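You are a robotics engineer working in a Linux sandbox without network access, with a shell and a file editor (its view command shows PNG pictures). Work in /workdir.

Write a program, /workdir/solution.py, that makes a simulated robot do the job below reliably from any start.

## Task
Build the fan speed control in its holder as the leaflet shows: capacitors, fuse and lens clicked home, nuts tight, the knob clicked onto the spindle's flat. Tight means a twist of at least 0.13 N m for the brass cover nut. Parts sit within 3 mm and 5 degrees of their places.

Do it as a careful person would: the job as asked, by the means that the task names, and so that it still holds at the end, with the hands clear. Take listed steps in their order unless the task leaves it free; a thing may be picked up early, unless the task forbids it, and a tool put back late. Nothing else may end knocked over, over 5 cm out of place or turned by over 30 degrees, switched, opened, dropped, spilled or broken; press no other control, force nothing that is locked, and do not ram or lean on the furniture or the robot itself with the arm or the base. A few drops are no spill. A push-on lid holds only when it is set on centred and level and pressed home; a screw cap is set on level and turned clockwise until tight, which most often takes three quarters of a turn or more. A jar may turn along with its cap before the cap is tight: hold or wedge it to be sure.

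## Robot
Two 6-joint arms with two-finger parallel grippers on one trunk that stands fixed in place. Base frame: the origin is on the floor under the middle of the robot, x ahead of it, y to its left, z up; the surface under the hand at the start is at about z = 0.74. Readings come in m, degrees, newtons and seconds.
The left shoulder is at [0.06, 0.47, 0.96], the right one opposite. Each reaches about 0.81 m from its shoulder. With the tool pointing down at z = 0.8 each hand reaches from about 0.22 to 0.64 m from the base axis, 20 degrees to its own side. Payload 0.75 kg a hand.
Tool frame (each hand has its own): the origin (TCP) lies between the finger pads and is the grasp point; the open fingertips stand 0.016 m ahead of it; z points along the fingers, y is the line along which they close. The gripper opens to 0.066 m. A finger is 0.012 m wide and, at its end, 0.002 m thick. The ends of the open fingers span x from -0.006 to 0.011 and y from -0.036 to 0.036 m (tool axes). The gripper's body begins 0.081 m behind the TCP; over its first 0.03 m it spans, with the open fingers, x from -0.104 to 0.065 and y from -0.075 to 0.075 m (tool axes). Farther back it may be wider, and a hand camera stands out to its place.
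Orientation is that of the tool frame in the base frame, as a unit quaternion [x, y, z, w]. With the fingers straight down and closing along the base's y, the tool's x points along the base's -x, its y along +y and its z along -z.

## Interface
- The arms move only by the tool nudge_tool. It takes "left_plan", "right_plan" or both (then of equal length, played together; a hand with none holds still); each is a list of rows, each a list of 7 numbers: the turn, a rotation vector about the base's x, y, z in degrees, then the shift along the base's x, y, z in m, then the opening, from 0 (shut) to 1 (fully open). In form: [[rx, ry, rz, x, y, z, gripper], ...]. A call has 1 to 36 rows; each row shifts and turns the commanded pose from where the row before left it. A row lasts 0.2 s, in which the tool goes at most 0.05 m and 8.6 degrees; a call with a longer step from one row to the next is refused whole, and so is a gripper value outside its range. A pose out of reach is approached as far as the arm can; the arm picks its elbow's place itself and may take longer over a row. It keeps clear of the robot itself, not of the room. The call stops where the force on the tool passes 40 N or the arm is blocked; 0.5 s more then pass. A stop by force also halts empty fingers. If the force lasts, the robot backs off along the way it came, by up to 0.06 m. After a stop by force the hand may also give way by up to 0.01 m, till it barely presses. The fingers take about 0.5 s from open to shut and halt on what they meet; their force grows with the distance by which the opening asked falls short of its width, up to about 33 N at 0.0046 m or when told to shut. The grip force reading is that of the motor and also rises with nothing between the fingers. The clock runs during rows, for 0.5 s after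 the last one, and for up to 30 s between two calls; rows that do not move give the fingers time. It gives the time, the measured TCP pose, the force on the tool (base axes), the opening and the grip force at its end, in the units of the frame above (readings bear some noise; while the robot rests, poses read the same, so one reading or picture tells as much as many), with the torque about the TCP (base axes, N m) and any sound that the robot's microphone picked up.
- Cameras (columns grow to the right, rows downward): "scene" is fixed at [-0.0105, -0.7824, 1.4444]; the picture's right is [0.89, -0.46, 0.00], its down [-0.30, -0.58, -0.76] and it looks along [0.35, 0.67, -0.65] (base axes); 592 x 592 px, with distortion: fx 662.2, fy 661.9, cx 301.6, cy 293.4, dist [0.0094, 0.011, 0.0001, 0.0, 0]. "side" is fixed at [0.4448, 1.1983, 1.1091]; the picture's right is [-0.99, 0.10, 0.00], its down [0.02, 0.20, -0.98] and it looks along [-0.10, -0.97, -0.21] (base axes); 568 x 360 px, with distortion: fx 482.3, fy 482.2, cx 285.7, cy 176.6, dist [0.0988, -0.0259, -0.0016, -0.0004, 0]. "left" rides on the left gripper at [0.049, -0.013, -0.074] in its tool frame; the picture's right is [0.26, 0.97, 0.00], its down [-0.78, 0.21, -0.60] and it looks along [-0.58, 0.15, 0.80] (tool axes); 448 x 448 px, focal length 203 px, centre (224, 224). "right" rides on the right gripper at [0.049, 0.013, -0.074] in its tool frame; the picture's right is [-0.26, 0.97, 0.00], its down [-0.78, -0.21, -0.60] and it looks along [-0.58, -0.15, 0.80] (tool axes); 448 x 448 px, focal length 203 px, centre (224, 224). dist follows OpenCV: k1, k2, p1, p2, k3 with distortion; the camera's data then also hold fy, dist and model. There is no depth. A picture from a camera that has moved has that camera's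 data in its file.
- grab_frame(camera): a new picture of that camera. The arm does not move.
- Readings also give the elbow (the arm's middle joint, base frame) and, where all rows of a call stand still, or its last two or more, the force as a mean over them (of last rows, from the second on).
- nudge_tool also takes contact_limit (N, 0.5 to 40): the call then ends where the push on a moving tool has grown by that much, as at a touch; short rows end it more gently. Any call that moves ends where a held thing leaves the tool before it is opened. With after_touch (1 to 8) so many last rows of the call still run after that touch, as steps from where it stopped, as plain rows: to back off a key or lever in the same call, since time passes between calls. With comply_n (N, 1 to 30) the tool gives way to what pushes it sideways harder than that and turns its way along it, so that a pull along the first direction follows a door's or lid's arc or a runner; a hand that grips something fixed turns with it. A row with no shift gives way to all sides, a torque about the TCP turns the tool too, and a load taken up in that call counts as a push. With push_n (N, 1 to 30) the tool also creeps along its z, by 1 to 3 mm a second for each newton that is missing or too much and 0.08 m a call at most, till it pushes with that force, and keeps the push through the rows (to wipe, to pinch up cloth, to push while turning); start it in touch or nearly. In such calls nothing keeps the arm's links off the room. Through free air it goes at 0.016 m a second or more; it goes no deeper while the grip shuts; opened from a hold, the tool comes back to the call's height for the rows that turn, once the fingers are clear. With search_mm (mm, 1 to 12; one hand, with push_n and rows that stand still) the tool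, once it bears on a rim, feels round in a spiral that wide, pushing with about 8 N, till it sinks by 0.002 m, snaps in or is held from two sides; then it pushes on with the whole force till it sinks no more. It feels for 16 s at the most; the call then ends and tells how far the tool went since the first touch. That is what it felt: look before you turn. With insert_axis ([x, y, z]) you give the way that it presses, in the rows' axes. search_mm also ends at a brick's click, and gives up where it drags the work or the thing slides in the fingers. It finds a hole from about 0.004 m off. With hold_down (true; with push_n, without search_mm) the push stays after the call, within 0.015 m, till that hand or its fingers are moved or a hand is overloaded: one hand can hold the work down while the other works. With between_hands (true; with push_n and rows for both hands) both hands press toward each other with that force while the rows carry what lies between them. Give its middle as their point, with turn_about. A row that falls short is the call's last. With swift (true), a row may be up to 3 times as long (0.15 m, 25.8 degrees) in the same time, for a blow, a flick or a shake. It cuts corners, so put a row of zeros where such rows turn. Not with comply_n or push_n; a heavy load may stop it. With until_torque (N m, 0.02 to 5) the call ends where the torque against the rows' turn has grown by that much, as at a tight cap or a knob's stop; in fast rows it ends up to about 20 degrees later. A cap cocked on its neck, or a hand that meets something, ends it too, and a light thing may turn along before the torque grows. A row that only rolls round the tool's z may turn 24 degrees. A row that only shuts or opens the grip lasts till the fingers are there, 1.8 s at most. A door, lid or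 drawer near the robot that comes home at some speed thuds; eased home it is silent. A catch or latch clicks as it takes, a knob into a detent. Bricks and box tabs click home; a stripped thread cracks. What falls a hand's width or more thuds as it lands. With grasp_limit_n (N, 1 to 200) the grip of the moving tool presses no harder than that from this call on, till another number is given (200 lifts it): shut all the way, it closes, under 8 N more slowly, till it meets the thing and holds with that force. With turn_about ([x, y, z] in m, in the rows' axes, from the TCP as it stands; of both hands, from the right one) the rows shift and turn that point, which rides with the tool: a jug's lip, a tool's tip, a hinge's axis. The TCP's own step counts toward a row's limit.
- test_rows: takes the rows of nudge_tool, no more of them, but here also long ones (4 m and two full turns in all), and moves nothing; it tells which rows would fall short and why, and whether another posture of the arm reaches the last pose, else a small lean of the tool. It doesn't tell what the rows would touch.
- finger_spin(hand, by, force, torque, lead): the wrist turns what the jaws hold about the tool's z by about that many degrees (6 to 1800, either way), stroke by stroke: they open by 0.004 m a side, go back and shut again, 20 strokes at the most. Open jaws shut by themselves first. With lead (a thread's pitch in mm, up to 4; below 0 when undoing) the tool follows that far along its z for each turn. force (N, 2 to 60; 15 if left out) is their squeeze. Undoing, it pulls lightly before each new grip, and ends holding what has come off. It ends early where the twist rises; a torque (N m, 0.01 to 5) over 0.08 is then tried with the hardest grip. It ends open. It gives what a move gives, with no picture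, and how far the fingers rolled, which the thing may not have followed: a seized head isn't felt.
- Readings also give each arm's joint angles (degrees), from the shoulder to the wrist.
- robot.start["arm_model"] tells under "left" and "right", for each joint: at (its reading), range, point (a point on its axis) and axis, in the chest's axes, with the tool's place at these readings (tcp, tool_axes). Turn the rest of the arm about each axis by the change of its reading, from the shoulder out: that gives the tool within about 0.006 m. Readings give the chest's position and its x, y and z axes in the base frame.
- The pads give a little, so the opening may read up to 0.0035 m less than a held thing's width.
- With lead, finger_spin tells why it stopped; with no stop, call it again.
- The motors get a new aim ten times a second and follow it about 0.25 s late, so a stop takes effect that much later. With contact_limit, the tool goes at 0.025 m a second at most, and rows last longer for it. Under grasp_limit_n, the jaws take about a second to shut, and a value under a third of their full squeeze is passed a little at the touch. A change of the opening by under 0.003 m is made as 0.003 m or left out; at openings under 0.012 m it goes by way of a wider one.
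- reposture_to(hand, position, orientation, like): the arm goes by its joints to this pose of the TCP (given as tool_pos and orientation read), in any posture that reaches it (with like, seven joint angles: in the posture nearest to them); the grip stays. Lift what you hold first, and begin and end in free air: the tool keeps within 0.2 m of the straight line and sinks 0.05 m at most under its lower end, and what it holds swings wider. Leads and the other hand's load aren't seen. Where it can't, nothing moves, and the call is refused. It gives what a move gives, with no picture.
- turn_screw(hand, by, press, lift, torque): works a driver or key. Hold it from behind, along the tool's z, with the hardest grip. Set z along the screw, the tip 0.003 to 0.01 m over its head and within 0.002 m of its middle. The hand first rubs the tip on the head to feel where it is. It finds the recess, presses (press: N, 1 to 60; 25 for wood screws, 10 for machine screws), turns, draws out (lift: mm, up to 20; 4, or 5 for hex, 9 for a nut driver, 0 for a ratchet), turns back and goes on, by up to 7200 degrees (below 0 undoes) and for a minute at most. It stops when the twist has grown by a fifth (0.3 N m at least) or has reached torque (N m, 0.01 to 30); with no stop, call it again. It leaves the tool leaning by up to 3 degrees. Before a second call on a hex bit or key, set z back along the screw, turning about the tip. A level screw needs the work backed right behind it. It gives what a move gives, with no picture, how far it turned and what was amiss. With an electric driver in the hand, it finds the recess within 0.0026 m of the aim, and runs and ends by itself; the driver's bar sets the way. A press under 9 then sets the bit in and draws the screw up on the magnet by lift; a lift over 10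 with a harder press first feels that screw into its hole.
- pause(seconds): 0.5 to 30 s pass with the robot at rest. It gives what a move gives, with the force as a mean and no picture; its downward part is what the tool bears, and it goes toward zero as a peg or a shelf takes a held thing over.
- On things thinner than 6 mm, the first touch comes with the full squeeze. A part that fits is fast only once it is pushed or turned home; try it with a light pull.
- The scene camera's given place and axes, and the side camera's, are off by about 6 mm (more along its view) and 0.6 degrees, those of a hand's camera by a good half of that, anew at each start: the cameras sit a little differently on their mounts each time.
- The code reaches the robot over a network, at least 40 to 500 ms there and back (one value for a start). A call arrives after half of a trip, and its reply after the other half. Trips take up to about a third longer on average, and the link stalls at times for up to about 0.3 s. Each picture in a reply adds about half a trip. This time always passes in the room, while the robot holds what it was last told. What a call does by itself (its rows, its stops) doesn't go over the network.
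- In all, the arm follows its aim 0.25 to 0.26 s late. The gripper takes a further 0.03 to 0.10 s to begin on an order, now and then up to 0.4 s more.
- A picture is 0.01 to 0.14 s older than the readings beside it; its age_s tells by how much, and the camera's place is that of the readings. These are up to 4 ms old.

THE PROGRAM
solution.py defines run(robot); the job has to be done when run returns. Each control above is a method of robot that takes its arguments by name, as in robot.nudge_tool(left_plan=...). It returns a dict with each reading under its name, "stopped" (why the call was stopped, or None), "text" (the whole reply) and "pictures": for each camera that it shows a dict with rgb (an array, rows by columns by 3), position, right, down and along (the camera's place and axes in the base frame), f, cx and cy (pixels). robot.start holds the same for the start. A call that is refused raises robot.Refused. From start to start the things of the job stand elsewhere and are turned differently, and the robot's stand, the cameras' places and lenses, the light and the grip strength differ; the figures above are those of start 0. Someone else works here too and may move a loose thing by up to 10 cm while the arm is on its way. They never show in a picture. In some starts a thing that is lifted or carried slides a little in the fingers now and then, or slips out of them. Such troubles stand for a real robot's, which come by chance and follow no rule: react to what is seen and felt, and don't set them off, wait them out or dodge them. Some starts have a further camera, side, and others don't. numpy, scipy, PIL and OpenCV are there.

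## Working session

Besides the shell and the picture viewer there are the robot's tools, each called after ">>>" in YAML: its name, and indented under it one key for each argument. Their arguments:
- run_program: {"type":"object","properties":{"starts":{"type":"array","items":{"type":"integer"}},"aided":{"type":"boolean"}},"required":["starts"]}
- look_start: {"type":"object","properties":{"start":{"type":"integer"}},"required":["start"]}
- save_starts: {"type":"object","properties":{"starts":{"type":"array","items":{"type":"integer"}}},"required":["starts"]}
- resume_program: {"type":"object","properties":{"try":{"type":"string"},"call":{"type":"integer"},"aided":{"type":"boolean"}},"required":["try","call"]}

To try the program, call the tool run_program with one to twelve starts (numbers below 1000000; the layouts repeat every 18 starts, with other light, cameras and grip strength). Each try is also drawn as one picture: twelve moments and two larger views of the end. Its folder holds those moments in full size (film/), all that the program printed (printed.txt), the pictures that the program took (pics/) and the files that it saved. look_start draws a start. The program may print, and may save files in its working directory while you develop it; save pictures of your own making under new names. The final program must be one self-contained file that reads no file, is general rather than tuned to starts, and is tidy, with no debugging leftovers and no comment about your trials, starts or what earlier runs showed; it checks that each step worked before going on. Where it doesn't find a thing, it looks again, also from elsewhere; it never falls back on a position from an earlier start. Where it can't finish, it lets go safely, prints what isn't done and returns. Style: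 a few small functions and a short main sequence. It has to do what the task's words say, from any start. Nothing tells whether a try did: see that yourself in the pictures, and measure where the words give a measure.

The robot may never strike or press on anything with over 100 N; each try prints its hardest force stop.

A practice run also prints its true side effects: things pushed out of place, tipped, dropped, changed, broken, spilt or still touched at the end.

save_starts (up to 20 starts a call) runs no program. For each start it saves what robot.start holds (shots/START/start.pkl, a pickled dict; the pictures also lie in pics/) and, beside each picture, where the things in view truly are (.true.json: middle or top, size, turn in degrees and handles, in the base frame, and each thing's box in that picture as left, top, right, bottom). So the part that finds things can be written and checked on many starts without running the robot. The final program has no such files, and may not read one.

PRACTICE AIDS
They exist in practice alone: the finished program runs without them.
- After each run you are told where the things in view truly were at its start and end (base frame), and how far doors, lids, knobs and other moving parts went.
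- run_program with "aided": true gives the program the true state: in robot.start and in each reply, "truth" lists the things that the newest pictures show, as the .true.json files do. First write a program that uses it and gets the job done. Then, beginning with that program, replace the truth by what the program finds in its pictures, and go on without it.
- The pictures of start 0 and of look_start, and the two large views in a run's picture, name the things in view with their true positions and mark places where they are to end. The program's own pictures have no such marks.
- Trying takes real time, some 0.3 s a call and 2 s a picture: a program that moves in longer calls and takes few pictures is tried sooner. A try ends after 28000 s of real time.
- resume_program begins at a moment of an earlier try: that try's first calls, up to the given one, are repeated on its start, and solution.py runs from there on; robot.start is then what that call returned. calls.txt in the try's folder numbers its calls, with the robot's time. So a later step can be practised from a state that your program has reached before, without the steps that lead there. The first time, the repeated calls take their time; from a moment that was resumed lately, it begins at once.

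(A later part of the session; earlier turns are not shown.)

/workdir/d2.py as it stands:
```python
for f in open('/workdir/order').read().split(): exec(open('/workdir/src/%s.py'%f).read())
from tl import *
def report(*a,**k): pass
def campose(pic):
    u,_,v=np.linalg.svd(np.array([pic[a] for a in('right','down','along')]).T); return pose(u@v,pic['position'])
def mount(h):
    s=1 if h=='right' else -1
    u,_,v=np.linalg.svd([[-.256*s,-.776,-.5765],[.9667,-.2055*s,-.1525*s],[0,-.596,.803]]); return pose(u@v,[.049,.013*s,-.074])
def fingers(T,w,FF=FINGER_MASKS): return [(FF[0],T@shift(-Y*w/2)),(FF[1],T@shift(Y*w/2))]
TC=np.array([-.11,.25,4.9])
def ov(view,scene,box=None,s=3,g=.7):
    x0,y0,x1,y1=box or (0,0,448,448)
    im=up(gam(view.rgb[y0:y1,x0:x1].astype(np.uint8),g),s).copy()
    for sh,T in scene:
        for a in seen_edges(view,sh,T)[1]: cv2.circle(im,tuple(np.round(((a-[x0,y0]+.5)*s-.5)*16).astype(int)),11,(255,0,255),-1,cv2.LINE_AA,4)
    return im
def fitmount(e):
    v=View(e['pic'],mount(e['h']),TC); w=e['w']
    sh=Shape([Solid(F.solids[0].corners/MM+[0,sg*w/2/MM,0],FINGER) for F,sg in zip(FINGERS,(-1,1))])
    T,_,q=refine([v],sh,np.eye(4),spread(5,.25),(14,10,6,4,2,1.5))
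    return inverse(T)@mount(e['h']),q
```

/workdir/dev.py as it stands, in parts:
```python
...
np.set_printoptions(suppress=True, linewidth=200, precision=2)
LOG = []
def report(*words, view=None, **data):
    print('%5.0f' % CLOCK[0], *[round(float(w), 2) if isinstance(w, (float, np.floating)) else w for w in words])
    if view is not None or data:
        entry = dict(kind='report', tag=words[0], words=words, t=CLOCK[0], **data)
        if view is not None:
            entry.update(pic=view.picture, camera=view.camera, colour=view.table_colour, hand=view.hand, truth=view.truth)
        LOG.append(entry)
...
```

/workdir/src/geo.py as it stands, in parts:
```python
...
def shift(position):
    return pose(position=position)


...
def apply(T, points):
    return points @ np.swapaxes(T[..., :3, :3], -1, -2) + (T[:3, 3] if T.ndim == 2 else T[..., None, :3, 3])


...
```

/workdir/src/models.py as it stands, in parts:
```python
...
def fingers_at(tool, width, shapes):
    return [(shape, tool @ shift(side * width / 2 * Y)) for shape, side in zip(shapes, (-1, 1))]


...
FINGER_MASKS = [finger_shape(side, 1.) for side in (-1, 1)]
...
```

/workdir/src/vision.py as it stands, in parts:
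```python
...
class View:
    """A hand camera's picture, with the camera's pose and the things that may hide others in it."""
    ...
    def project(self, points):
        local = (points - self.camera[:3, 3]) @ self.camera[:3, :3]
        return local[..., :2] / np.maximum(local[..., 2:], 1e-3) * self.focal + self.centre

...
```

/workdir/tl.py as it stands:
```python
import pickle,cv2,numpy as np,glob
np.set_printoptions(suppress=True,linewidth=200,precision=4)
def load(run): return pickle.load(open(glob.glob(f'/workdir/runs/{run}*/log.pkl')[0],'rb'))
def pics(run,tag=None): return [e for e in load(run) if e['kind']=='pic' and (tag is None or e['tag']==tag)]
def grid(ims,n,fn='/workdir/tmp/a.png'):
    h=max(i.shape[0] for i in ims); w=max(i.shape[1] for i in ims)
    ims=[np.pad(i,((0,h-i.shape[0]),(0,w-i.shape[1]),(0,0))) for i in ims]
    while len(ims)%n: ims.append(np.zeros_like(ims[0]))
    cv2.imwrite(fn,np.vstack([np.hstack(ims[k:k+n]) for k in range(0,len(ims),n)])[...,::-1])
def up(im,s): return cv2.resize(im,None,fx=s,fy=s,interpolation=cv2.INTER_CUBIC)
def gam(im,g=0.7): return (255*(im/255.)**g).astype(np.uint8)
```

>>> run_program:
  starts: [13]
  aided: true

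```text
start 13: the program ran to its end; ended at 353 s after 153 calls; force stops 0; side effects: none; picture: runs/009_start13/film.png
truly, at the start (base frame, m): white contact disc middle [0.44, -0.001, 0.744], turned 162.0 degrees; wiper spindle middle [0.48, -0.114, 0.769], turned 151.0 degrees; pressure spring middle [0.65, -0.426, 0.748], turned -120.0 degrees; cream cover middle [0.522, 0.265, 0.763], turned 158.0 degrees; red film capacitor middle [0.669, -0.31, 0.745], turned 115.0 degrees; yellow film capacitor middle [0.41, -0.099, 0.746], turned 49.0 degrees; blue film capacitor middle [0.525, -0.362, 0.759], turned 134.0 degrees; porcelain fuse carrier middle [0.429, -0.352, 0.746], turned -170.0 degrees; brass cover nut middle [0.642, -0.372, 0.749], turned 84.0 degrees; brass cover nut middle [0.414, -0.294, 0.749], turned -145.0 degrees; red lamp lens middle [0.478, -0.276, 0.759], turned 61.0 degrees; black pointer knob middle [0.57, -0.141, 0.749], turned 166.0 degrees; speed control parts board middle [0.54, -0.285, 0.751], turned -90.0 degrees; speed control base middle [0.565, -0.02, 0.779], turned -90.0 degrees; speed control leaflet middle [0.723, 0.065, 0.887], turned -91.0 degrees
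truly, at the end (base frame, m): white contact disc middle [0.44, -0.001, 0.744], turned 162.0 degrees; wiper spindle middle [0.48, -0.114, 0.769], turned 151.0 degrees; pressure spring middle [0.65, -0.426, 0.748], turned -120.0 degrees; cream cover middle [0.522, 0.265, 0.763], turned 158.0 degrees; red film capacitor middle [0.669, -0.31, 0.745], turned 115.0 degrees; yellow film capacitor middle [0.41, -0.099, 0.746], turned 49.0 degrees; blue film capacitor middle [0.525, -0.362, 0.759], turned 134.0 degrees; porcelain fuse carrier middle [0.429, -0.352, 0.746], turned -170.0 degrees; brass cover nut middle [0.642, -0.372, 0.749], turned 84.0 degrees; brass cover nut middle [0.414, -0.294, 0.749], turned -145.0 degrees; red lamp lens middle [0.478, -0.276, 0.759], turned 61.0 degrees; black pointer knob middle [0.57, -0.141, 0.749], turned 166.0 degrees; speed control parts board middle [0.54, -0.285, 0.751], turned -90.0 degrees; speed control base middle [0.565, -0.02, 0.779], turned -90.0 degrees; light switch rocker middle [0.786, -0.5, 1.193], turned to 7.0 degrees (shut -7.0, open 7.0)
truly, parts that move: light switch rocker turns from -7 (shut) to 7 (open) degrees: 7 at the start, 7 to 7 on the way, 7 at the end
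   12 mount right 0.42 [-6.03 -0.79  2.86 -0.45  0.74  5.46]
   12 mount right 0.42 [-6.03 -0.79  2.86 -0.45  0.74  5.46]
   12 sight right 0.51 0.54
   17 sight right 0.61 0.54
   23 sight right 0.55 0.63
   27 sight right 0.64 0.57
   34 sight right 0.45 0.42
   43 sight right 0.48 0.55
   49 sight right 0.66 0.55
   56 sight right 0.51 0.46
   64 sight right 0.66 0.61
   64 calibration right [-0.2   0.26 -0.38  1.85 -0.98 -0.57 -0.01  0.01 -1.13  0.42 -0.07  0.42  0.01 -0.04  0.02] [566.74 -14.97] 0.64
   82 survey right
   82 survey right
   82 survey right
   82 survey right
   82 survey right
   82 survey right
   82 survey right
   82 survey right
   94 mount left 0.44 [-0.18  0.78  1.08 -1.13  2.22 -9.25]
   94 mount left 0.44 [-0.18  0.78  1.08 -1.13  2.22 -9.25]
   94 sight left 0.43 0.65
   99 sight left 0.61 0.64
  103 sight left 0.43 0.59
  111 sight left 0.65 0.68
  114 sight left 0.66 0.7
  123 sight left 0.61 0.67
  126 sight left 0.49 0.59
  135 sight left 0.66 0.72
  138 sight left 0.71 0.71
  138 calibration left [  0.34   0.38  -0.55   0.21  -2.23  -1.13 -10.82   1.82  -2.52   0.11  -0.12  -0.28  -0.16  -0.07   0.01] [566.74 -14.97] 0.64
  156 survey left
  156 survey left
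  156 survey left
  156 survey left
  156 survey left
  156 survey left
  156 survey left
  156 survey left
  159 close cream cover
  162 close cream cover
  167 close cream cover
  179 close white contact disc
  185 close white contact disc
  191 close white contact disc
  193 close yellow film capacitor
  196 close yellow film capacitor
  203 close yellow film capacitor
  217 close wiper spindle
  220 close wiper spindle
  235 close wiper spindle
  240 close black pointer knob
  246 close black pointer knob
  252 close black pointer knob
  254 close red lamp lens
  258 close red lamp lens
  264 close red lamp lens
  266 close brass cover nut
  270 close brass cover nut
  276 close brass cover nut
  282 close red film capacitor
  288 close red film capacitor
  294 close red film capacitor
  298 close porcelain fuse carrier
  302 close porcelain fuse carrier
  306 close porcelain fuse carrier
  310 close blue film capacitor
  314 close blue film capacitor
  320 close blue film capacitor
  325 close brass cover nut
  331 close brass cover nut
  337 close brass cover nut
  343 close pressure spring
  347 close pressure spring
  353 close pressure spring
real 202.74712920188904
```

```bash
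cd /workdir && sed -i "s/^    print('%5.0f' % CLOCK\[0\], \*\[round/    if words[0] not in QUIET: print('%5.0f' % CLOCK[0], *[round/; s/^LOG = \[\]/LOG = []\nQUIET = {'sight', 'survey', 'close', 'mount'}/" dev.py && ./mk dev.py tmp/e8.py
```

```text
864 solution.py
```

>>> run_program:
  starts: [0,1,2,3,4,6,8,9,11,16]
  aided: true

```text
start 0: the program ran to its end; ended at 377 s after 155 calls; force stops 0; side effects: none; picture: runs/010_start0/film.png
truly, at the start (base frame, m): white contact disc middle [0.331, 0.109, 0.744], turned 63.0 degrees; wiper spindle middle [0.313, -0.277, 0.781], turned 120.0 degrees; pressure spring middle [0.466, -0.449, 0.748], turned -44.0 degrees; cream cover middle [0.468, 0.299, 0.763], turned 19.0 degrees; red film capacitor middle [0.258, -0.293, 0.745], turned 155.0 degrees; yellow film capacitor middle [0.296, -0.087, 0.746], turned 49.0 degrees; blue film capacitor middle [0.323, -0.168, 0.747], turned 113.0 degrees; porcelain fuse carrier middle [0.412, -0.508, 0.746], turned -106.0 degrees; brass cover nut middle [0.293, -0.433, 0.749], turned -112.0 degrees; brass cover nut middle [0.445, -0.26, 0.749], turned 38.0 degrees; red lamp lens middle [0.486, -0.341, 0.747], turned -94.0 degrees; black pointer knob middle [0.339, -0.477, 0.756], turned -93.0 degrees; speed control base middle [0.415, -0.07, 0.779], turned -90.0 degrees; speed control leaflet middle [0.567, -0.07, 0.887], turned -88.0 degrees; speed control parts board middle [0.368, -0.339, 0.751], turned -80.0 degrees
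truly, at the end (base frame, m): white contact disc middle [0.331, 0.109, 0.744], turned 63.0 degrees; wiper spindle middle [0.313, -0.277, 0.781], turned 120.0 degrees; pressure spring middle [0.466, -0.449, 0.748], turned -44.0 degrees; cream cover middle [0.468, 0.299, 0.763], turned 19.0 degrees; red film capacitor middle [0.258, -0.293, 0.745], turned 155.0 degrees; yellow film capacitor middle [0.296, -0.087, 0.746], turned 49.0 degrees; blue film capacitor middle [0.323, -0.168, 0.747], turned 113.0 degrees; porcelain fuse carrier middle [0.412, -0.508, 0.746], turned -106.0 degrees; brass cover nut middle [0.293, -0.433, 0.749], turned -112.0 degrees; brass cover nut middle [0.445, -0.26, 0.749], turned 38.0 degrees; red lamp lens middle [0.486, -0.341, 0.747], turned -94.0 degrees; black pointer knob middle [0.339, -0.477, 0.756], turned -93.0 degrees; speed control parts board middle [0.368, -0.339, 0.751], turned -80.0 degrees; speed control base middle [0.415, -0.07, 0.779], turned -90.0 degrees; light switch rocker middle [0.636, -0.55, 1.193], turned to 7.0 degrees (shut -7.0, open 7.0); motor parts board middle [0.335, 0.745, 0.752], turned -90.0 degrees
truly, parts that move: light switch rocker turns from -7 (shut) to 7 (open) degrees: 7 at the start, 7 to 7 on the way, 7 at the end
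   66 calibration right [-0.01  0.43  0.   -1.05 -2.    2.06 -0.   -0.    0.13  0.59 -0.31  0.4  -0.01  0.07  0.07] [422.71 -71.79] 0.04
  159 calibration left [-0.23 -0.04 -0.14 -0.81 -1.37  0.67  6.96  1.69 -2.93  0.34 -0.24 -0.18 -0.09 -0.11  0.02] [422.71 -71.79] 0.04
real 272.00375628471375

start 1: the program ran to its end; ended at 347 s after 155 calls; force stops 0; side effects: none; picture: runs/010_start1/film.png
truly, at the start (base frame, m): white contact disc middle [0.439, 0.241, 0.744], turned -16.0 degrees; wiper spindle middle [0.545, -0.19, 0.781], turned 72.0 degrees; pressure spring middle [0.624, -0.107, 0.746], turned -4.0 degrees; cream cover middle [0.582, 0.271, 0.763], turned -92.0 degrees; red film capacitor middle [0.433, -0.307, 0.745], turned 79.0 degrees; yellow film capacitor middle [0.444, 0.071, 0.746], turned 56.0 degrees; blue film capacitor middle [0.417, -0.264, 0.747], turned -14.0 degrees; porcelain fuse carrier middle [0.437, -0.212, 0.746], turned -61.0 degrees; brass cover nut middle [0.638, -0.337, 0.749], turned -51.0 degrees; brass cover nut middle [0.637, -0.219, 0.749], turned -147.0 degrees; red lamp lens middle [0.682, -0.303, 0.747], turned -85.0 degrees; black pointer knob middle [0.463, -0.011, 0.749], turned 153.0 degrees; speed control base middle [0.565, 0.03, 0.779], turned -90.0 degrees; speed control parts board middle [0.54, -0.235, 0.751], turned -90.0 degrees; speed control leaflet middle [0.721, 0.03, 0.887], turned -90.0 degrees
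truly, at the end (base frame, m): white contact disc middle [0.439, 0.241, 0.744], turned -16.0 degrees; wiper spindle middle [0.545, -0.19, 0.781], turned 72.0 degrees; pressure spring middle [0.628, -0.175, 0.746], turned 1.0 degrees; cream cover middle [0.582, 0.271, 0.763], turned -92.0 degrees; red film capacitor middle [0.433, -0.307, 0.745], turned 79.0 degrees; yellow film capacitor middle [0.444, 0.071, 0.746], turned 56.0 degrees; blue film capacitor middle [0.417, -0.264, 0.747], turned -14.0 degrees; porcelain fuse carrier middle [0.437, -0.212, 0.746], turned -61.0 degrees; brass cover nut middle [0.638, -0.337, 0.749], turned -51.0 degrees; brass cover nut middle [0.637, -0.219, 0.749], turned -147.0 degrees; red lamp lens middle [0.682, -0.303, 0.747], turned -85.0 degrees; black pointer knob middle [0.463, -0.011, 0.749], turned 153.0 degrees; speed control parts board middle [0.54, -0.235, 0.751], turned -90.0 degrees; speed control base middle [0.565, 0.03, 0.779], turned -90.0 degrees; speed control leaflet middle [0.721, 0.03, 0.887], turned -90.0 degrees
   52 calibration right [-0.04 -0.18  0.38 -0.14 -0.24 -0.37 -0.   -0.01 -3.08 -0.14  0.09  0.41  0.08 -0.1  -0.02] [564.21  28.88] 0.28
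  133 calibration left [-0.23  0.06 -0.38  1.09  1.38 -1.87  1.85 -2.87 -5.08  0.17 -0.02  0.06 -0.08 -0.06 -0.01] [564.21  28.88] 0.28
real 274.0818614959717

start 2: the program ran to its end; ended at 373 s after 155 calls; force stops 0; side effects: none; picture: runs/010_start2/film.png
truly, at the start (base frame, m): white contact disc middle [0.401, -0.059, 0.744], turned -154.0 degrees; wiper spindle middle [0.398, -0.123, 0.769], turned 37.0 degrees; pressure spring middle [0.503, -0.377, 0.748], turned 73.0 degrees; cream cover middle [0.516, 0.289, 0.763], turned -93.0 degrees; red film capacitor middle [0.374, 0.15, 0.745], turned -137.0 degrees; yellow film capacitor middle [0.436, -0.388, 0.746], turned 21.0 degrees; blue film capacitor middle [0.356, -0.34, 0.747], turned 91.0 degrees; porcelain fuse carrier middle [0.5, -0.14, 0.758], turned -153.0 degrees; brass cover nut middle [0.425, 0.01, 0.749], turned 41.0 degrees; brass cover nut middle [0.58, -0.123, 0.749], turned -22.0 degrees; red lamp lens middle [0.404, -0.236, 0.747], turned -100.0 degrees; black pointer knob middle [0.571, -0.377, 0.749], turned 36.0 degrees; speed control base middle [0.515, 0.03, 0.779], turned -90.0 degrees; speed control parts board middle [0.49, -0.235, 0.751], turned -90.0 degrees; speed control leaflet middle [0.671, 0.03, 0.887], turned -90.0 degrees
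truly, at the end (base frame, m): white contact disc middle [0.401, -0.059, 0.744], turned -154.0 degrees; wiper spindle middle [0.398, -0.123, 0.769], turned 37.0 degrees; pressure spring middle [0.503, -0.377, 0.748], turned 73.0 degrees; cream cover middle [0.516, 0.289, 0.763], turned -93.0 degrees; red film capacitor middle [0.374, 0.15, 0.745], turned -137.0 degrees; yellow film capacitor middle [0.436, -0.388, 0.746], turned 21.0 degrees; blue film capacitor middle [0.356, -0.34, 0.747], turned 91.0 degrees; porcelain fuse carrier middle [0.5, -0.14, 0.758], turned -153.0 degrees; brass cover nut middle [0.425, 0.01, 0.749], turned 41.0 degrees; brass cover nut middle [0.58, -0.123, 0.749], turned -22.0 degrees; red lamp lens middle [0.404, -0.236, 0.747], turned -100.0 degrees; black pointer knob middle [0.571, -0.377, 0.749], turned 36.0 degrees; speed control parts board middle [0.49, -0.235, 0.751], turned -90.0 degrees
   69 calibration right [-0.   -0.07  0.05  2.4   0.41 -2.02 -0.   -0.   -1.06  0.22 -0.15  0.1  -0.07 -0.07  0.02] [506.58  37.49] 0.73
  162 calibration left [ -0.16   0.08   0.01   1.85  -0.65   1.64 -13.75   2.62  -2.89   0.41  -0.14  -0.55  -0.02  -0.13   0.01] [506.58  37.49] 0.73
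real 276.9750142097473

start 3: the program crashed; ended at 158 s after 81 calls; force stops 0; side effects: none; picture: runs/010_start3/film.png
truly, at the start (base frame, m): white contact disc middle [0.284, -0.045, 0.744], turned 137.0 degrees; wiper spindle middle [0.523, -0.414, 0.769], turned 38.0 degrees; pressure spring middle [0.325, -0.123, 0.748], turned 165.0 degrees; cream cover middle [0.368, 0.162, 0.763], turned -53.0 degrees; red film capacitor middle [0.269, -0.45, 0.745], turned 115.0 degrees; yellow film capacitor middle [0.278, -0.085, 0.751], turned 40.0 degrees; blue film capacitor middle [0.328, -0.066, 0.749], turned -118.0 degrees; porcelain fuse carrier middle [0.464, -0.484, 0.746], turned -90.0 degrees; brass cover nut middle [0.385, -0.192, 0.749], turned -1.0 degrees; brass cover nut middle [0.308, -0.327, 0.752], turned 178.0 degrees; red lamp lens middle [0.465, -0.265, 0.759], turned -85.0 degrees; black pointer knob middle [0.397, -0.31, 0.761], turned 0.0 degrees; speed control leaflet middle [0.565, -0.077, 0.887], turned -90.0 degrees; speed control base middle [0.415, -0.07, 0.779], turned -90.0 degrees; speed control parts board middle [0.404, -0.32, 0.751], turned -87.0 degrees; light switch rocker middle [0.636, -0.55, 1.193], turned to 7.0 degrees (shut -7.0, open 7.0)
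truly, at the end (base frame, m): white contact disc middle [0.284, -0.045, 0.744], turned 137.0 degrees; wiper spindle middle [0.523, -0.414, 0.769], turned 38.0 degrees; pressure spring middle [0.325, -0.123, 0.748], turned 165.0 degrees; cream cover middle [0.368, 0.162, 0.763], turned -53.0 degrees; red film capacitor middle [0.269, -0.45, 0.745], turned 115.0 degrees; yellow film capacitor middle [0.278, -0.085, 0.751], turned 40.0 degrees; blue film capacitor middle [0.328, -0.066, 0.749], turned -118.0 degrees; porcelain fuse carrier middle [0.464, -0.484, 0.746], turned -90.0 degrees; brass cover nut middle [0.385, -0.192, 0.749], turned -1.0 degrees; brass cover nut middle [0.308, -0.327, 0.752], turned 178.0 degrees; red lamp lens middle [0.465, -0.265, 0.759], turned -85.0 degrees; black pointer knob middle [0.397, -0.31, 0.761], turned 0.0 degrees; speed control parts board middle [0.404, -0.32, 0.751], turned -87.0 degrees; motor parts board middle [0.335, 0.745, 0.752], turned -90.0 degrees; light switch rocker middle [0.636, -0.55, 1.193], turned to 7.0 degrees (shut -7.0, open 7.0)
truly, parts that move: light switch rocker turns from -7 (shut) to 7 (open) degrees: 7 at the start, 7 to 7 on the way, 7 at the end
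   59 calibration right [-0.08  0.14 -0.65  0.68  1.88 -0.86 -0.01 -0.01 -6.31  1.08 -0.34 -0.52 -0.09 -0.2   0.07] [410.61 -68.27] 0.22
  141 calibration left [ -1.06   0.23  -0.14   3.99  -1.55  -3.35 -10.91  -2.74  -3.43  -0.1   -0.03  -0.49  -0.01   0.03  -0.01] [410.61 -68.27] 0.22
real 115.71065831184387
Traceback (most recent call last):
  File "solution.py", line 855, in run
    true_boxes(room, robot)
    ~~~~~~~~~~^^^^^^^^^^^^^
  File "solution.py", line 834, in true_boxes
    s = np.array(t['size']) * 500; lo, hi = np.array(t['foot_top_z']) * 1000
                 ~^^^^^^^^
KeyError: 'size'

start 4: the program ran to its end; ended at 340 s after 153 calls; force stops 0; side effects: none; picture: runs/010_start4/film.png
truly, at the start (base frame, m): white contact disc middle [0.405, 0.188, 0.744], turned 25.0 degrees; wiper spindle middle [0.463, -0.379, 0.769], turned 55.0 degrees; pressure spring middle [0.454, -0.239, 0.76], turned 132.0 degrees; cream cover middle [0.46, 0.36, 0.763], turned -35.0 degrees; red film capacitor middle [0.476, 0.199, 0.745], turned -49.0 degrees; yellow film capacitor middle [0.551, -0.237, 0.746], turned 6.0 degrees; blue film capacitor middle [0.325, -0.137, 0.747], turned -38.0 degrees; porcelain fuse carrier middle [0.52, -0.103, 0.747], turned 38.0 degrees; brass cover nut middle [0.402, -0.09, 0.749], turned -51.0 degrees; brass cover nut middle [0.55, -0.174, 0.749], turned -170.0 degrees; red lamp lens middle [0.375, -0.041, 0.747], turned -94.0 degrees; black pointer knob middle [0.333, -0.295, 0.749], turned 60.0 degrees; speed control base middle [0.465, 0.03, 0.779], turned -90.0 degrees; speed control parts board middle [0.44, -0.235, 0.751], turned -90.0 degrees; speed control leaflet middle [0.621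, 0.03, 0.887], turned -90.0 degrees
truly, at the end (base frame, m): white contact disc middle [0.405, 0.188, 0.744], turned 25.0 degrees; wiper spindle middle [0.463, -0.379, 0.769], turned 55.0 degrees; pressure spring middle [0.454, -0.239, 0.76], turned 132.0 degrees; cream cover middle [0.46, 0.36, 0.763], turned -35.0 degrees; red film capacitor middle [0.476, 0.199, 0.745], turned -49.0 degrees; yellow film capacitor middle [0.551, -0.237, 0.746], turned 6.0 degrees; blue film capacitor middle [0.325, -0.137, 0.747], turned -38.0 degrees; porcelain fuse carrier middle [0.52, -0.103, 0.747], turned 38.0 degrees; brass cover nut middle [0.402, -0.09, 0.749], turned -51.0 degrees; brass cover nut middle [0.55, -0.174, 0.749], turned -170.0 degrees; red lamp lens middle [0.375, -0.041, 0.747], turned -94.0 degrees; black pointer knob middle [0.333, -0.295, 0.749], turned 60.0 degrees; speed control parts board middle [0.44, -0.235, 0.751], turned -90.0 degrees; speed control base middle [0.465, 0.03, 0.779], turned -90.0 degrees; light switch rocker middle [0.686, -0.45, 1.193], turned to 7.0 degrees (shut -7.0, open 7.0); speed control leaflet middle [0.621, 0.03, 0.887], turned -90.0 degrees
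truly, parts that move: light switch rocker turns from -7 (shut) to 7 (open) degrees: 7 at the start, 7 to 7 on the way, 7 at the end
   62 calibration right [-0.03  0.28 -0.46 -0.35 -0.45 -1.57 -0.    0.   -3.39  0.07  0.21  0.    0.09 -0.05 -0.03] [468.76  28.54] 0.13
  147 calibration left [-0.24  0.1  -0.03  0.88 -1.5  -0.79 -1.64 -1.51 -2.64  0.46 -0.33 -0.11 -0.17  0.05  0.02] [468.76  28.54] 0.13
real 245.27058911323547

start 6: the program ran to its end; ended at 322 s after 155 calls; force stops 0; side effects: none; picture: runs/010_start6/film.png
truly, at the start (base frame, m): white contact disc middle [0.366, 0.168, 0.744], turned -126.0 degrees; wiper spindle middle [0.333, -0.144, 0.769], turned -149.0 degrees; pressure spring middle [0.572, -0.459, 0.748], turned -109.0 degrees; cream cover middle [0.476, 0.178, 0.763], turned -90.0 degrees; red film capacitor middle [0.412, -0.498, 0.745], turned 90.0 degrees; yellow film capacitor middle [0.322, -0.093, 0.746], turned -36.0 degrees; blue film capacitor middle [0.515, -0.204, 0.75], turned 167.0 degrees; porcelain fuse carrier middle [0.342, -0.195, 0.746], turned -162.0 degrees; brass cover nut middle [0.549, -0.36, 0.749], turned -22.0 degrees; brass cover nut middle [0.409, -0.39, 0.761], turned 177.0 degrees; red lamp lens middle [0.331, -0.376, 0.747], turned 87.0 degrees; black pointer knob middle [0.332, -0.329, 0.749], turned -161.0 degrees; speed control base middle [0.465, -0.07, 0.779], turned -90.0 degrees; speed control parts board middle [0.44, -0.335, 0.751], turned -90.0 degrees; speed control leaflet middle [0.626, -0.057, 0.887], turned -90.0 degrees
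truly, at the end (base frame, m): white contact disc middle [0.366, 0.168, 0.744], turned -126.0 degrees; wiper spindle middle [0.333, -0.144, 0.769], turned -149.0 degrees; pressure spring middle [0.572, -0.459, 0.748], turned -109.0 degrees; cream cover middle [0.476, 0.178, 0.763], turned -90.0 degrees; red film capacitor middle [0.412, -0.498, 0.745], turned 90.0 degrees; yellow film capacitor middle [0.322, -0.093, 0.746], turned -36.0 degrees; blue film capacitor middle [0.515, -0.204, 0.75], turned 167.0 degrees; porcelain fuse carrier middle [0.342, -0.195, 0.746], turned -162.0 degrees; brass cover nut middle [0.549, -0.36, 0.749], turned -22.0 degrees; brass cover nut middle [0.409, -0.39, 0.761], turned 177.0 degrees; red lamp lens middle [0.331, -0.376, 0.747], turned 87.0 degrees; black pointer knob middle [0.332, -0.329, 0.749], turned -161.0 degrees; speed control parts board middle [0.44, -0.335, 0.751], turned -90.0 degrees; speed control base middle [0.465, -0.07, 0.779], turned -90.0 degrees; motor parts board middle [0.385, 0.745, 0.752], turned -90.0 degrees
   62 calibration right [-0.02  0.37 -0.75  3.85 -1.63 -0.45  0.    0.   -2.31  0.26  0.16  0.56  0.11 -0.19 -0.02] [465.33 -58.28] 1.23
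  128 calibration left [  2.35  -0.24   0.24  -3.88  -1.48  -2.05 -13.74   6.47  -2.02   0.51  -0.29   0.13  -0.2   -0.22   0.01] [465.33 -58.28] 1.23
real 266.4305012226105

start 8: the program ran to its end; ended at 327 s after 154 calls; force stops 0; side effects: none; picture: runs/010_start8/film.png
truly, at the start (base frame, m): white contact disc middle [0.34, -0.151, 0.744], turned 52.0 degrees; wiper spindle middle [0.465, -0.186, 0.769], turned -143.0 degrees; pressure spring middle [0.324, -0.394, 0.746], turned 102.0 degrees; cream cover middle [0.401, 0.223, 0.763], turned 64.0 degrees; red film capacitor middle [0.424, -0.467, 0.757], turned 153.0 degrees; yellow film capacitor middle [0.331, -0.239, 0.746], turned -10.0 degrees; blue film capacitor middle [0.432, -0.508, 0.747], turned 36.0 degrees; porcelain fuse carrier middle [0.359, -0.424, 0.758], turned -142.0 degrees; brass cover nut middle [0.557, -0.447, 0.749], turned -142.0 degrees; brass cover nut middle [0.407, -0.332, 0.761], turned 89.0 degrees; red lamp lens middle [0.328, -0.166, 0.756], turned -27.0 degrees; black pointer knob middle [0.569, -0.39, 0.749], turned 101.0 degrees; speed control base middle [0.465, -0.07, 0.779], turned -90.0 degrees; speed control parts board middle [0.418, -0.366, 0.751], turned -78.0 degrees; speed control leaflet middle [0.621, -0.08, 0.887], turned -89.0 degrees
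truly, at the end (base frame, m): white contact disc middle [0.34, -0.151, 0.744], turned 52.0 degrees; wiper spindle middle [0.465, -0.186, 0.769], turned -143.0 degrees; pressure spring middle [0.324, -0.394, 0.746], turned 102.0 degrees; cream cover middle [0.401, 0.223, 0.763], turned 64.0 degrees; red film capacitor middle [0.424, -0.467, 0.757], turned 153.0 degrees; yellow film capacitor middle [0.331, -0.239, 0.746], turned -10.0 degrees; blue film capacitor middle [0.432, -0.508, 0.747], turned 36.0 degrees; porcelain fuse carrier middle [0.359, -0.424, 0.758], turned -142.0 degrees; brass cover nut middle [0.557, -0.447, 0.749], turned -142.0 degrees; brass cover nut middle [0.407, -0.332, 0.761], turned 89.0 degrees; red lamp lens middle [0.328, -0.166, 0.756], turned -27.0 degrees; black pointer knob middle [0.569, -0.39, 0.749], turned 101.0 degrees; speed control parts board middle [0.418, -0.366, 0.751], turned -78.0 degrees; motor parts board middle [0.385, 0.745, 0.752], turned -90.0 degrees; speed control base middle [0.465, -0.07, 0.779], turned -90.0 degrees
   61 calibration right [-0.08  0.2  -0.06 -1.98  1.35 -2.07 -0.01 -0.   -1.77  0.09 -0.11  0.27 -0.01 -0.04  0.  ] [464.9 -76.7] -0.45
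  142 calibration left [-0.54 -0.32  0.22 -0.61  0.65 -1.    9.54 -0.65 -3.76  0.24  0.03 -0.92  0.24  0.34 -0.02] [464.9 -76.7] -0.45
real 280.8069734573364

start 9: the program ran to its end; ended at 365 s after 155 calls; force stops 0; side effects: none; picture: runs/010_start9/film.png
truly, at the start (base frame, m): white contact disc middle [0.465, 0.225, 0.744], turned 130.0 degrees; wiper spindle middle [0.417, -0.23, 0.769], turned -173.0 degrees; pressure spring middle [0.632, -0.245, 0.748], turned -32.0 degrees; cream cover middle [0.629, 0.441, 0.763], turned 31.0 degrees; red film capacitor middle [0.541, -0.15, 0.757], turned 171.0 degrees; yellow film capacitor middle [0.438, 0.016, 0.746], turned -161.0 degrees; blue film capacitor middle [0.452, -0.278, 0.754], turned -161.0 degrees; porcelain fuse carrier middle [0.654, -0.298, 0.746], turned 95.0 degrees; brass cover nut middle [0.632, -0.179, 0.749], turned -145.0 degrees; brass cover nut middle [0.49, -0.348, 0.749], turned 124.0 degrees; red lamp lens middle [0.571, -0.339, 0.747], turned -65.0 degrees; black pointer knob middle [0.612, -0.04, 0.749], turned 28.0 degrees; speed control parts board middle [0.54, -0.185, 0.751], turned -90.0 degrees; speed control base middle [0.565, 0.08, 0.779], turned -90.0 degrees; speed control leaflet middle [0.721, 0.08, 0.887], turned -90.0 degrees
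truly, at the end (base frame, m): white contact disc middle [0.465, 0.225, 0.744], turned 130.0 degrees; wiper spindle middle [0.417, -0.23, 0.769], turned -173.0 degrees; pressure spring middle [0.632, -0.245, 0.748], turned -32.0 degrees; cream cover middle [0.629, 0.441, 0.763], turned 31.0 degrees; red film capacitor middle [0.541, -0.15, 0.757], turned 171.0 degrees; yellow film capacitor middle [0.438, 0.016, 0.746], turned -161.0 degrees; blue film capacitor middle [0.452, -0.278, 0.754], turned -161.0 degrees; porcelain fuse carrier middle [0.654, -0.298, 0.746], turned 95.0 degrees; brass cover nut middle [0.632, -0.179, 0.749], turned -145.0 degrees; brass cover nut middle [0.49, -0.348, 0.749], turned 124.0 degrees; red lamp lens middle [0.571, -0.339, 0.747], turned -65.0 degrees; black pointer knob middle [0.612, -0.04, 0.749], turned 28.0 degrees; speed control parts board middle [0.54, -0.185, 0.751], turned -90.0 degrees; speed control base middle [0.565, 0.08, 0.779], turned -90.0 degrees
truly, parts that move: light switch rocker turns from -7 (shut) to 7 (open) degrees: 7 at the start, 7 to 7 on the way, 7 at the end
   53 calibration right [ 0.02 -0.22  0.8  -1.14 -2.9   0.92  0.   -0.   -2.38 -0.33  0.    0.99  0.04  0.04 -0.  ] [573.17  76.03] -0.02
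  136 calibration left [-0.14  0.13  0.29  0.72 -0.72 -0.57  7.94 -4.47 -0.89  0.18 -0.21  0.79 -0.09  0.01  0.01] [573.17  76.03] -0.02
real 296.96083188056946

start 11: the program ran to its end; ended at 351 s after 155 calls; force stops 0; side effects: none; picture: runs/010_start11/film.png
truly, at the start (base frame, m): white contact disc middle [0.427, 0.123, 0.744], turned -162.0 degrees; wiper spindle middle [0.616, -0.318, 0.769], turned -167.0 degrees; pressure spring middle [0.535, -0.355, 0.76], turned 12.0 degrees; cream cover middle [0.535, 0.332, 0.763], turned 34.0 degrees; red film capacitor middle [0.465, -0.417, 0.757], turned 9.0 degrees; yellow film capacitor middle [0.423, 0.027, 0.746], turned -28.0 degrees; blue film capacitor middle [0.622, -0.373, 0.747], turned -159.0 degrees; porcelain fuse carrier middle [0.568, -0.41, 0.75], turned -35.0 degrees; brass cover nut middle [0.374, -0.135, 0.749], turned -53.0 degrees; brass cover nut middle [0.356, -0.207, 0.749], turned 13.0 degrees; red lamp lens middle [0.379, -0.018, 0.747], turned -36.0 degrees; black pointer knob middle [0.411, -0.439, 0.756], turned 5.0 degrees; speed control parts board middle [0.489, -0.318, 0.751], turned -98.0 degrees; speed control base middle [0.515, -0.02, 0.779], turned -90.0 degrees; speed control leaflet middle [0.671, -0.058, 0.887], turned -89.0 degrees
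truly, at the end (base frame, m): white contact disc middle [0.427, 0.123, 0.744], turned -162.0 degrees; wiper spindle middle [0.616, -0.318, 0.769], turned -167.0 degrees; pressure spring middle [0.535, -0.355, 0.76], turned 12.0 degrees; cream cover middle [0.535, 0.332, 0.763], turned 34.0 degrees; red film capacitor middle [0.465, -0.417, 0.757], turned 9.0 degrees; yellow film capacitor middle [0.423, 0.027, 0.746], turned -28.0 degrees; blue film capacitor middle [0.622, -0.373, 0.747], turned -159.0 degrees; porcelain fuse carrier middle [0.568, -0.41, 0.75], turned -35.0 degrees; brass cover nut middle [0.374, -0.135, 0.749], turned -53.0 degrees; brass cover nut middle [0.356, -0.207, 0.749], turned 13.0 degrees; red lamp lens middle [0.379, -0.018, 0.747], turned -36.0 degrees; black pointer knob middle [0.411, -0.439, 0.756], turned 5.0 degrees; speed control parts board middle [0.489, -0.318, 0.751], turned -98.0 degrees; speed control base middle [0.515, -0.02, 0.779], turned -90.0 degrees; speed control leaflet middle [0.671, -0.058, 0.887], turned -89.0 degrees
truly, parts that move: light switch rocker turns from -7 (shut) to 7 (open) degrees: 7 at the start, 7 to 7 on the way, 7 at the end
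   66 calibration right [-0.04  0.29 -0.33 -0.18  0.38 -0.92  0.    0.   -1.8  -0.08 -0.    0.34  0.13 -0.04 -0.01] [515.23 -20.89] 0.03
  153 calibration left [-0.76 -0.06 -0.26  0.57 -1.33 -2.26 -1.74  1.91 -4.6  -0.11 -0.   -0.29 -0.1  -0.05 -0.01] [515.23 -20.89] 0.03
real 245.5090527534485

start 16: the program ran to its end; ended at 342 s after 154 calls; force stops 0; side effects: none; picture: runs/010_start16/film.png
truly, at the start (base frame, m): white contact disc middle [0.389, 0.274, 0.744], turned -104.0 degrees; wiper spindle middle [0.414, -0.109, 0.745], turned 69.0 degrees; pressure spring middle [0.501, -0.336, 0.76], turned 157.0 degrees; cream cover middle [0.515, 0.264, 0.763], turned 83.0 degrees; red film capacitor middle [0.503, -0.453, 0.745], turned 27.0 degrees; yellow film capacitor middle [0.364, 0.037, 0.746], turned -46.0 degrees; blue film capacitor middle [0.508, -0.139, 0.747], turned -7.0 degrees; porcelain fuse carrier middle [0.554, -0.276, 0.759], turned -8.0 degrees; brass cover nut middle [0.422, -0.01, 0.749], turned -177.0 degrees; brass cover nut middle [0.61, -0.402, 0.749], turned -109.0 degrees; red lamp lens middle [0.391, -0.365, 0.747], turned -14.0 degrees; black pointer knob middle [0.575, -0.194, 0.756], turned -135.0 degrees; speed control base middle [0.515, -0.02, 0.779], turned -90.0 degrees; speed control parts board middle [0.49, -0.285, 0.751], turned -90.0 degrees; speed control leaflet middle [0.671, -0.02, 0.887], turned -90.0 degrees
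truly, at the end (base frame, m): white contact disc middle [0.389, 0.274, 0.744], turned -104.0 degrees; wiper spindle middle [0.414, -0.109, 0.745], turned 69.0 degrees; pressure spring middle [0.501, -0.336, 0.76], turned 157.0 degrees; cream cover middle [0.515, 0.264, 0.763], turned 83.0 degrees; red film capacitor middle [0.503, -0.453, 0.745], turned 27.0 degrees; yellow film capacitor middle [0.364, 0.037, 0.746], turned -46.0 degrees; blue film capacitor middle [0.508, -0.139, 0.747], turned -7.0 degrees; porcelain fuse carrier middle [0.554, -0.276, 0.759], turned -8.0 degrees; brass cover nut middle [0.422, -0.01, 0.749], turned -177.0 degrees; brass cover nut middle [0.61, -0.402, 0.749], turned -109.0 degrees; red lamp lens middle [0.391, -0.365, 0.747], turned -14.0 degrees; black pointer knob middle [0.575, -0.194, 0.756], turned -135.0 degrees; speed control parts board middle [0.49, -0.285, 0.751], turned -90.0 degrees; speed control base middle [0.515, -0.02, 0.779], turned -90.0 degrees
   64 calibration right [-0.02  0.16 -0.13 -1.17 -1.29 -6.05  0.    0.   -3.7   0.29  0.07 -0.05  0.04 -0.03 -0.03] [521.32 -22.83] 0.16
  138 calibration left [-0.35  0.13 -0.15  0.81  1.71 -0.9  12.73 -3.01 -3.76  0.34 -0.08 -0.02 -0.14 -0.11 -0.01] [521.32 -22.83] 0.16
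real 265.1340596675873
```

```bash
cd /workdir && cat > ds.py <<'E'
from d2 import *
RUNS={int(r.split('start')[1]):r.split('/')[-1] for r in glob.glob('/workdir/runs/010_start*')+glob.glob('/workdir/runs/009_start*')}
_C={}
def log(run):
    if run not in _C: _C[run]=pickle.load(open(f'/workdir/runs/{run}/log.pkl','rb'))
    return _C[run]
def mkview(e):
    v=View(e['pic'],e['camera'],e['colour']); v.hiders=fingers_at(e['hand']['tool'],e['hand']['width'],FINGER_MASKS); v.e=e; return v
def reps(run,tag): return [e for e in log(run) if e['kind']=='report' and e['tag']==tag]
def truths(k): return __import__('json').load(open(f'/workdir/shots/{k%18}/pics/000_scene.true.json'))['things']
def toworld(k):
    B=reps(RUNS[k],'calibration')[-1]['base']; c=[t for t in truths(k) if 'control base' in t['name']][0]['centre']
    return B@shift([-c[0],-c[1],-B[2,3]])
def closeups(k,name):
    out={}
    for e in reps(RUNS[k],'close'):
        if name in e['words'][1]: out.setdefault(tuple(e['thing']['centre']),[]).append(e)
    return [(apply(toworld(k),np.array(c)),es[0]['thing'],[mkview(e) for e in es]) for c,es in out.items()]
def crop(v,p,r,s,scene=(),g=.7):
    c=np.clip(v.project(p).round().astype(int),r,448-r); return ov(v,scene,(c[0]-r,c[1]-r,c[0]+r,c[1]+r),s,g)
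E
cat > tmp/v1.py <<'E'
from ds import *
ims=[]
for k,name in ((13,'spindle'),(16,'spindle'),(0,'spindle'),(13,'fuse'),(2,'fuse'),(6,'knob')):
    for p,t,vs in closeups(k,name): ims+=[crop(v,p,55,3) for v in vs]
grid(ims,6)
E
./py tmp/v1.py
```

```text
(no output)
```

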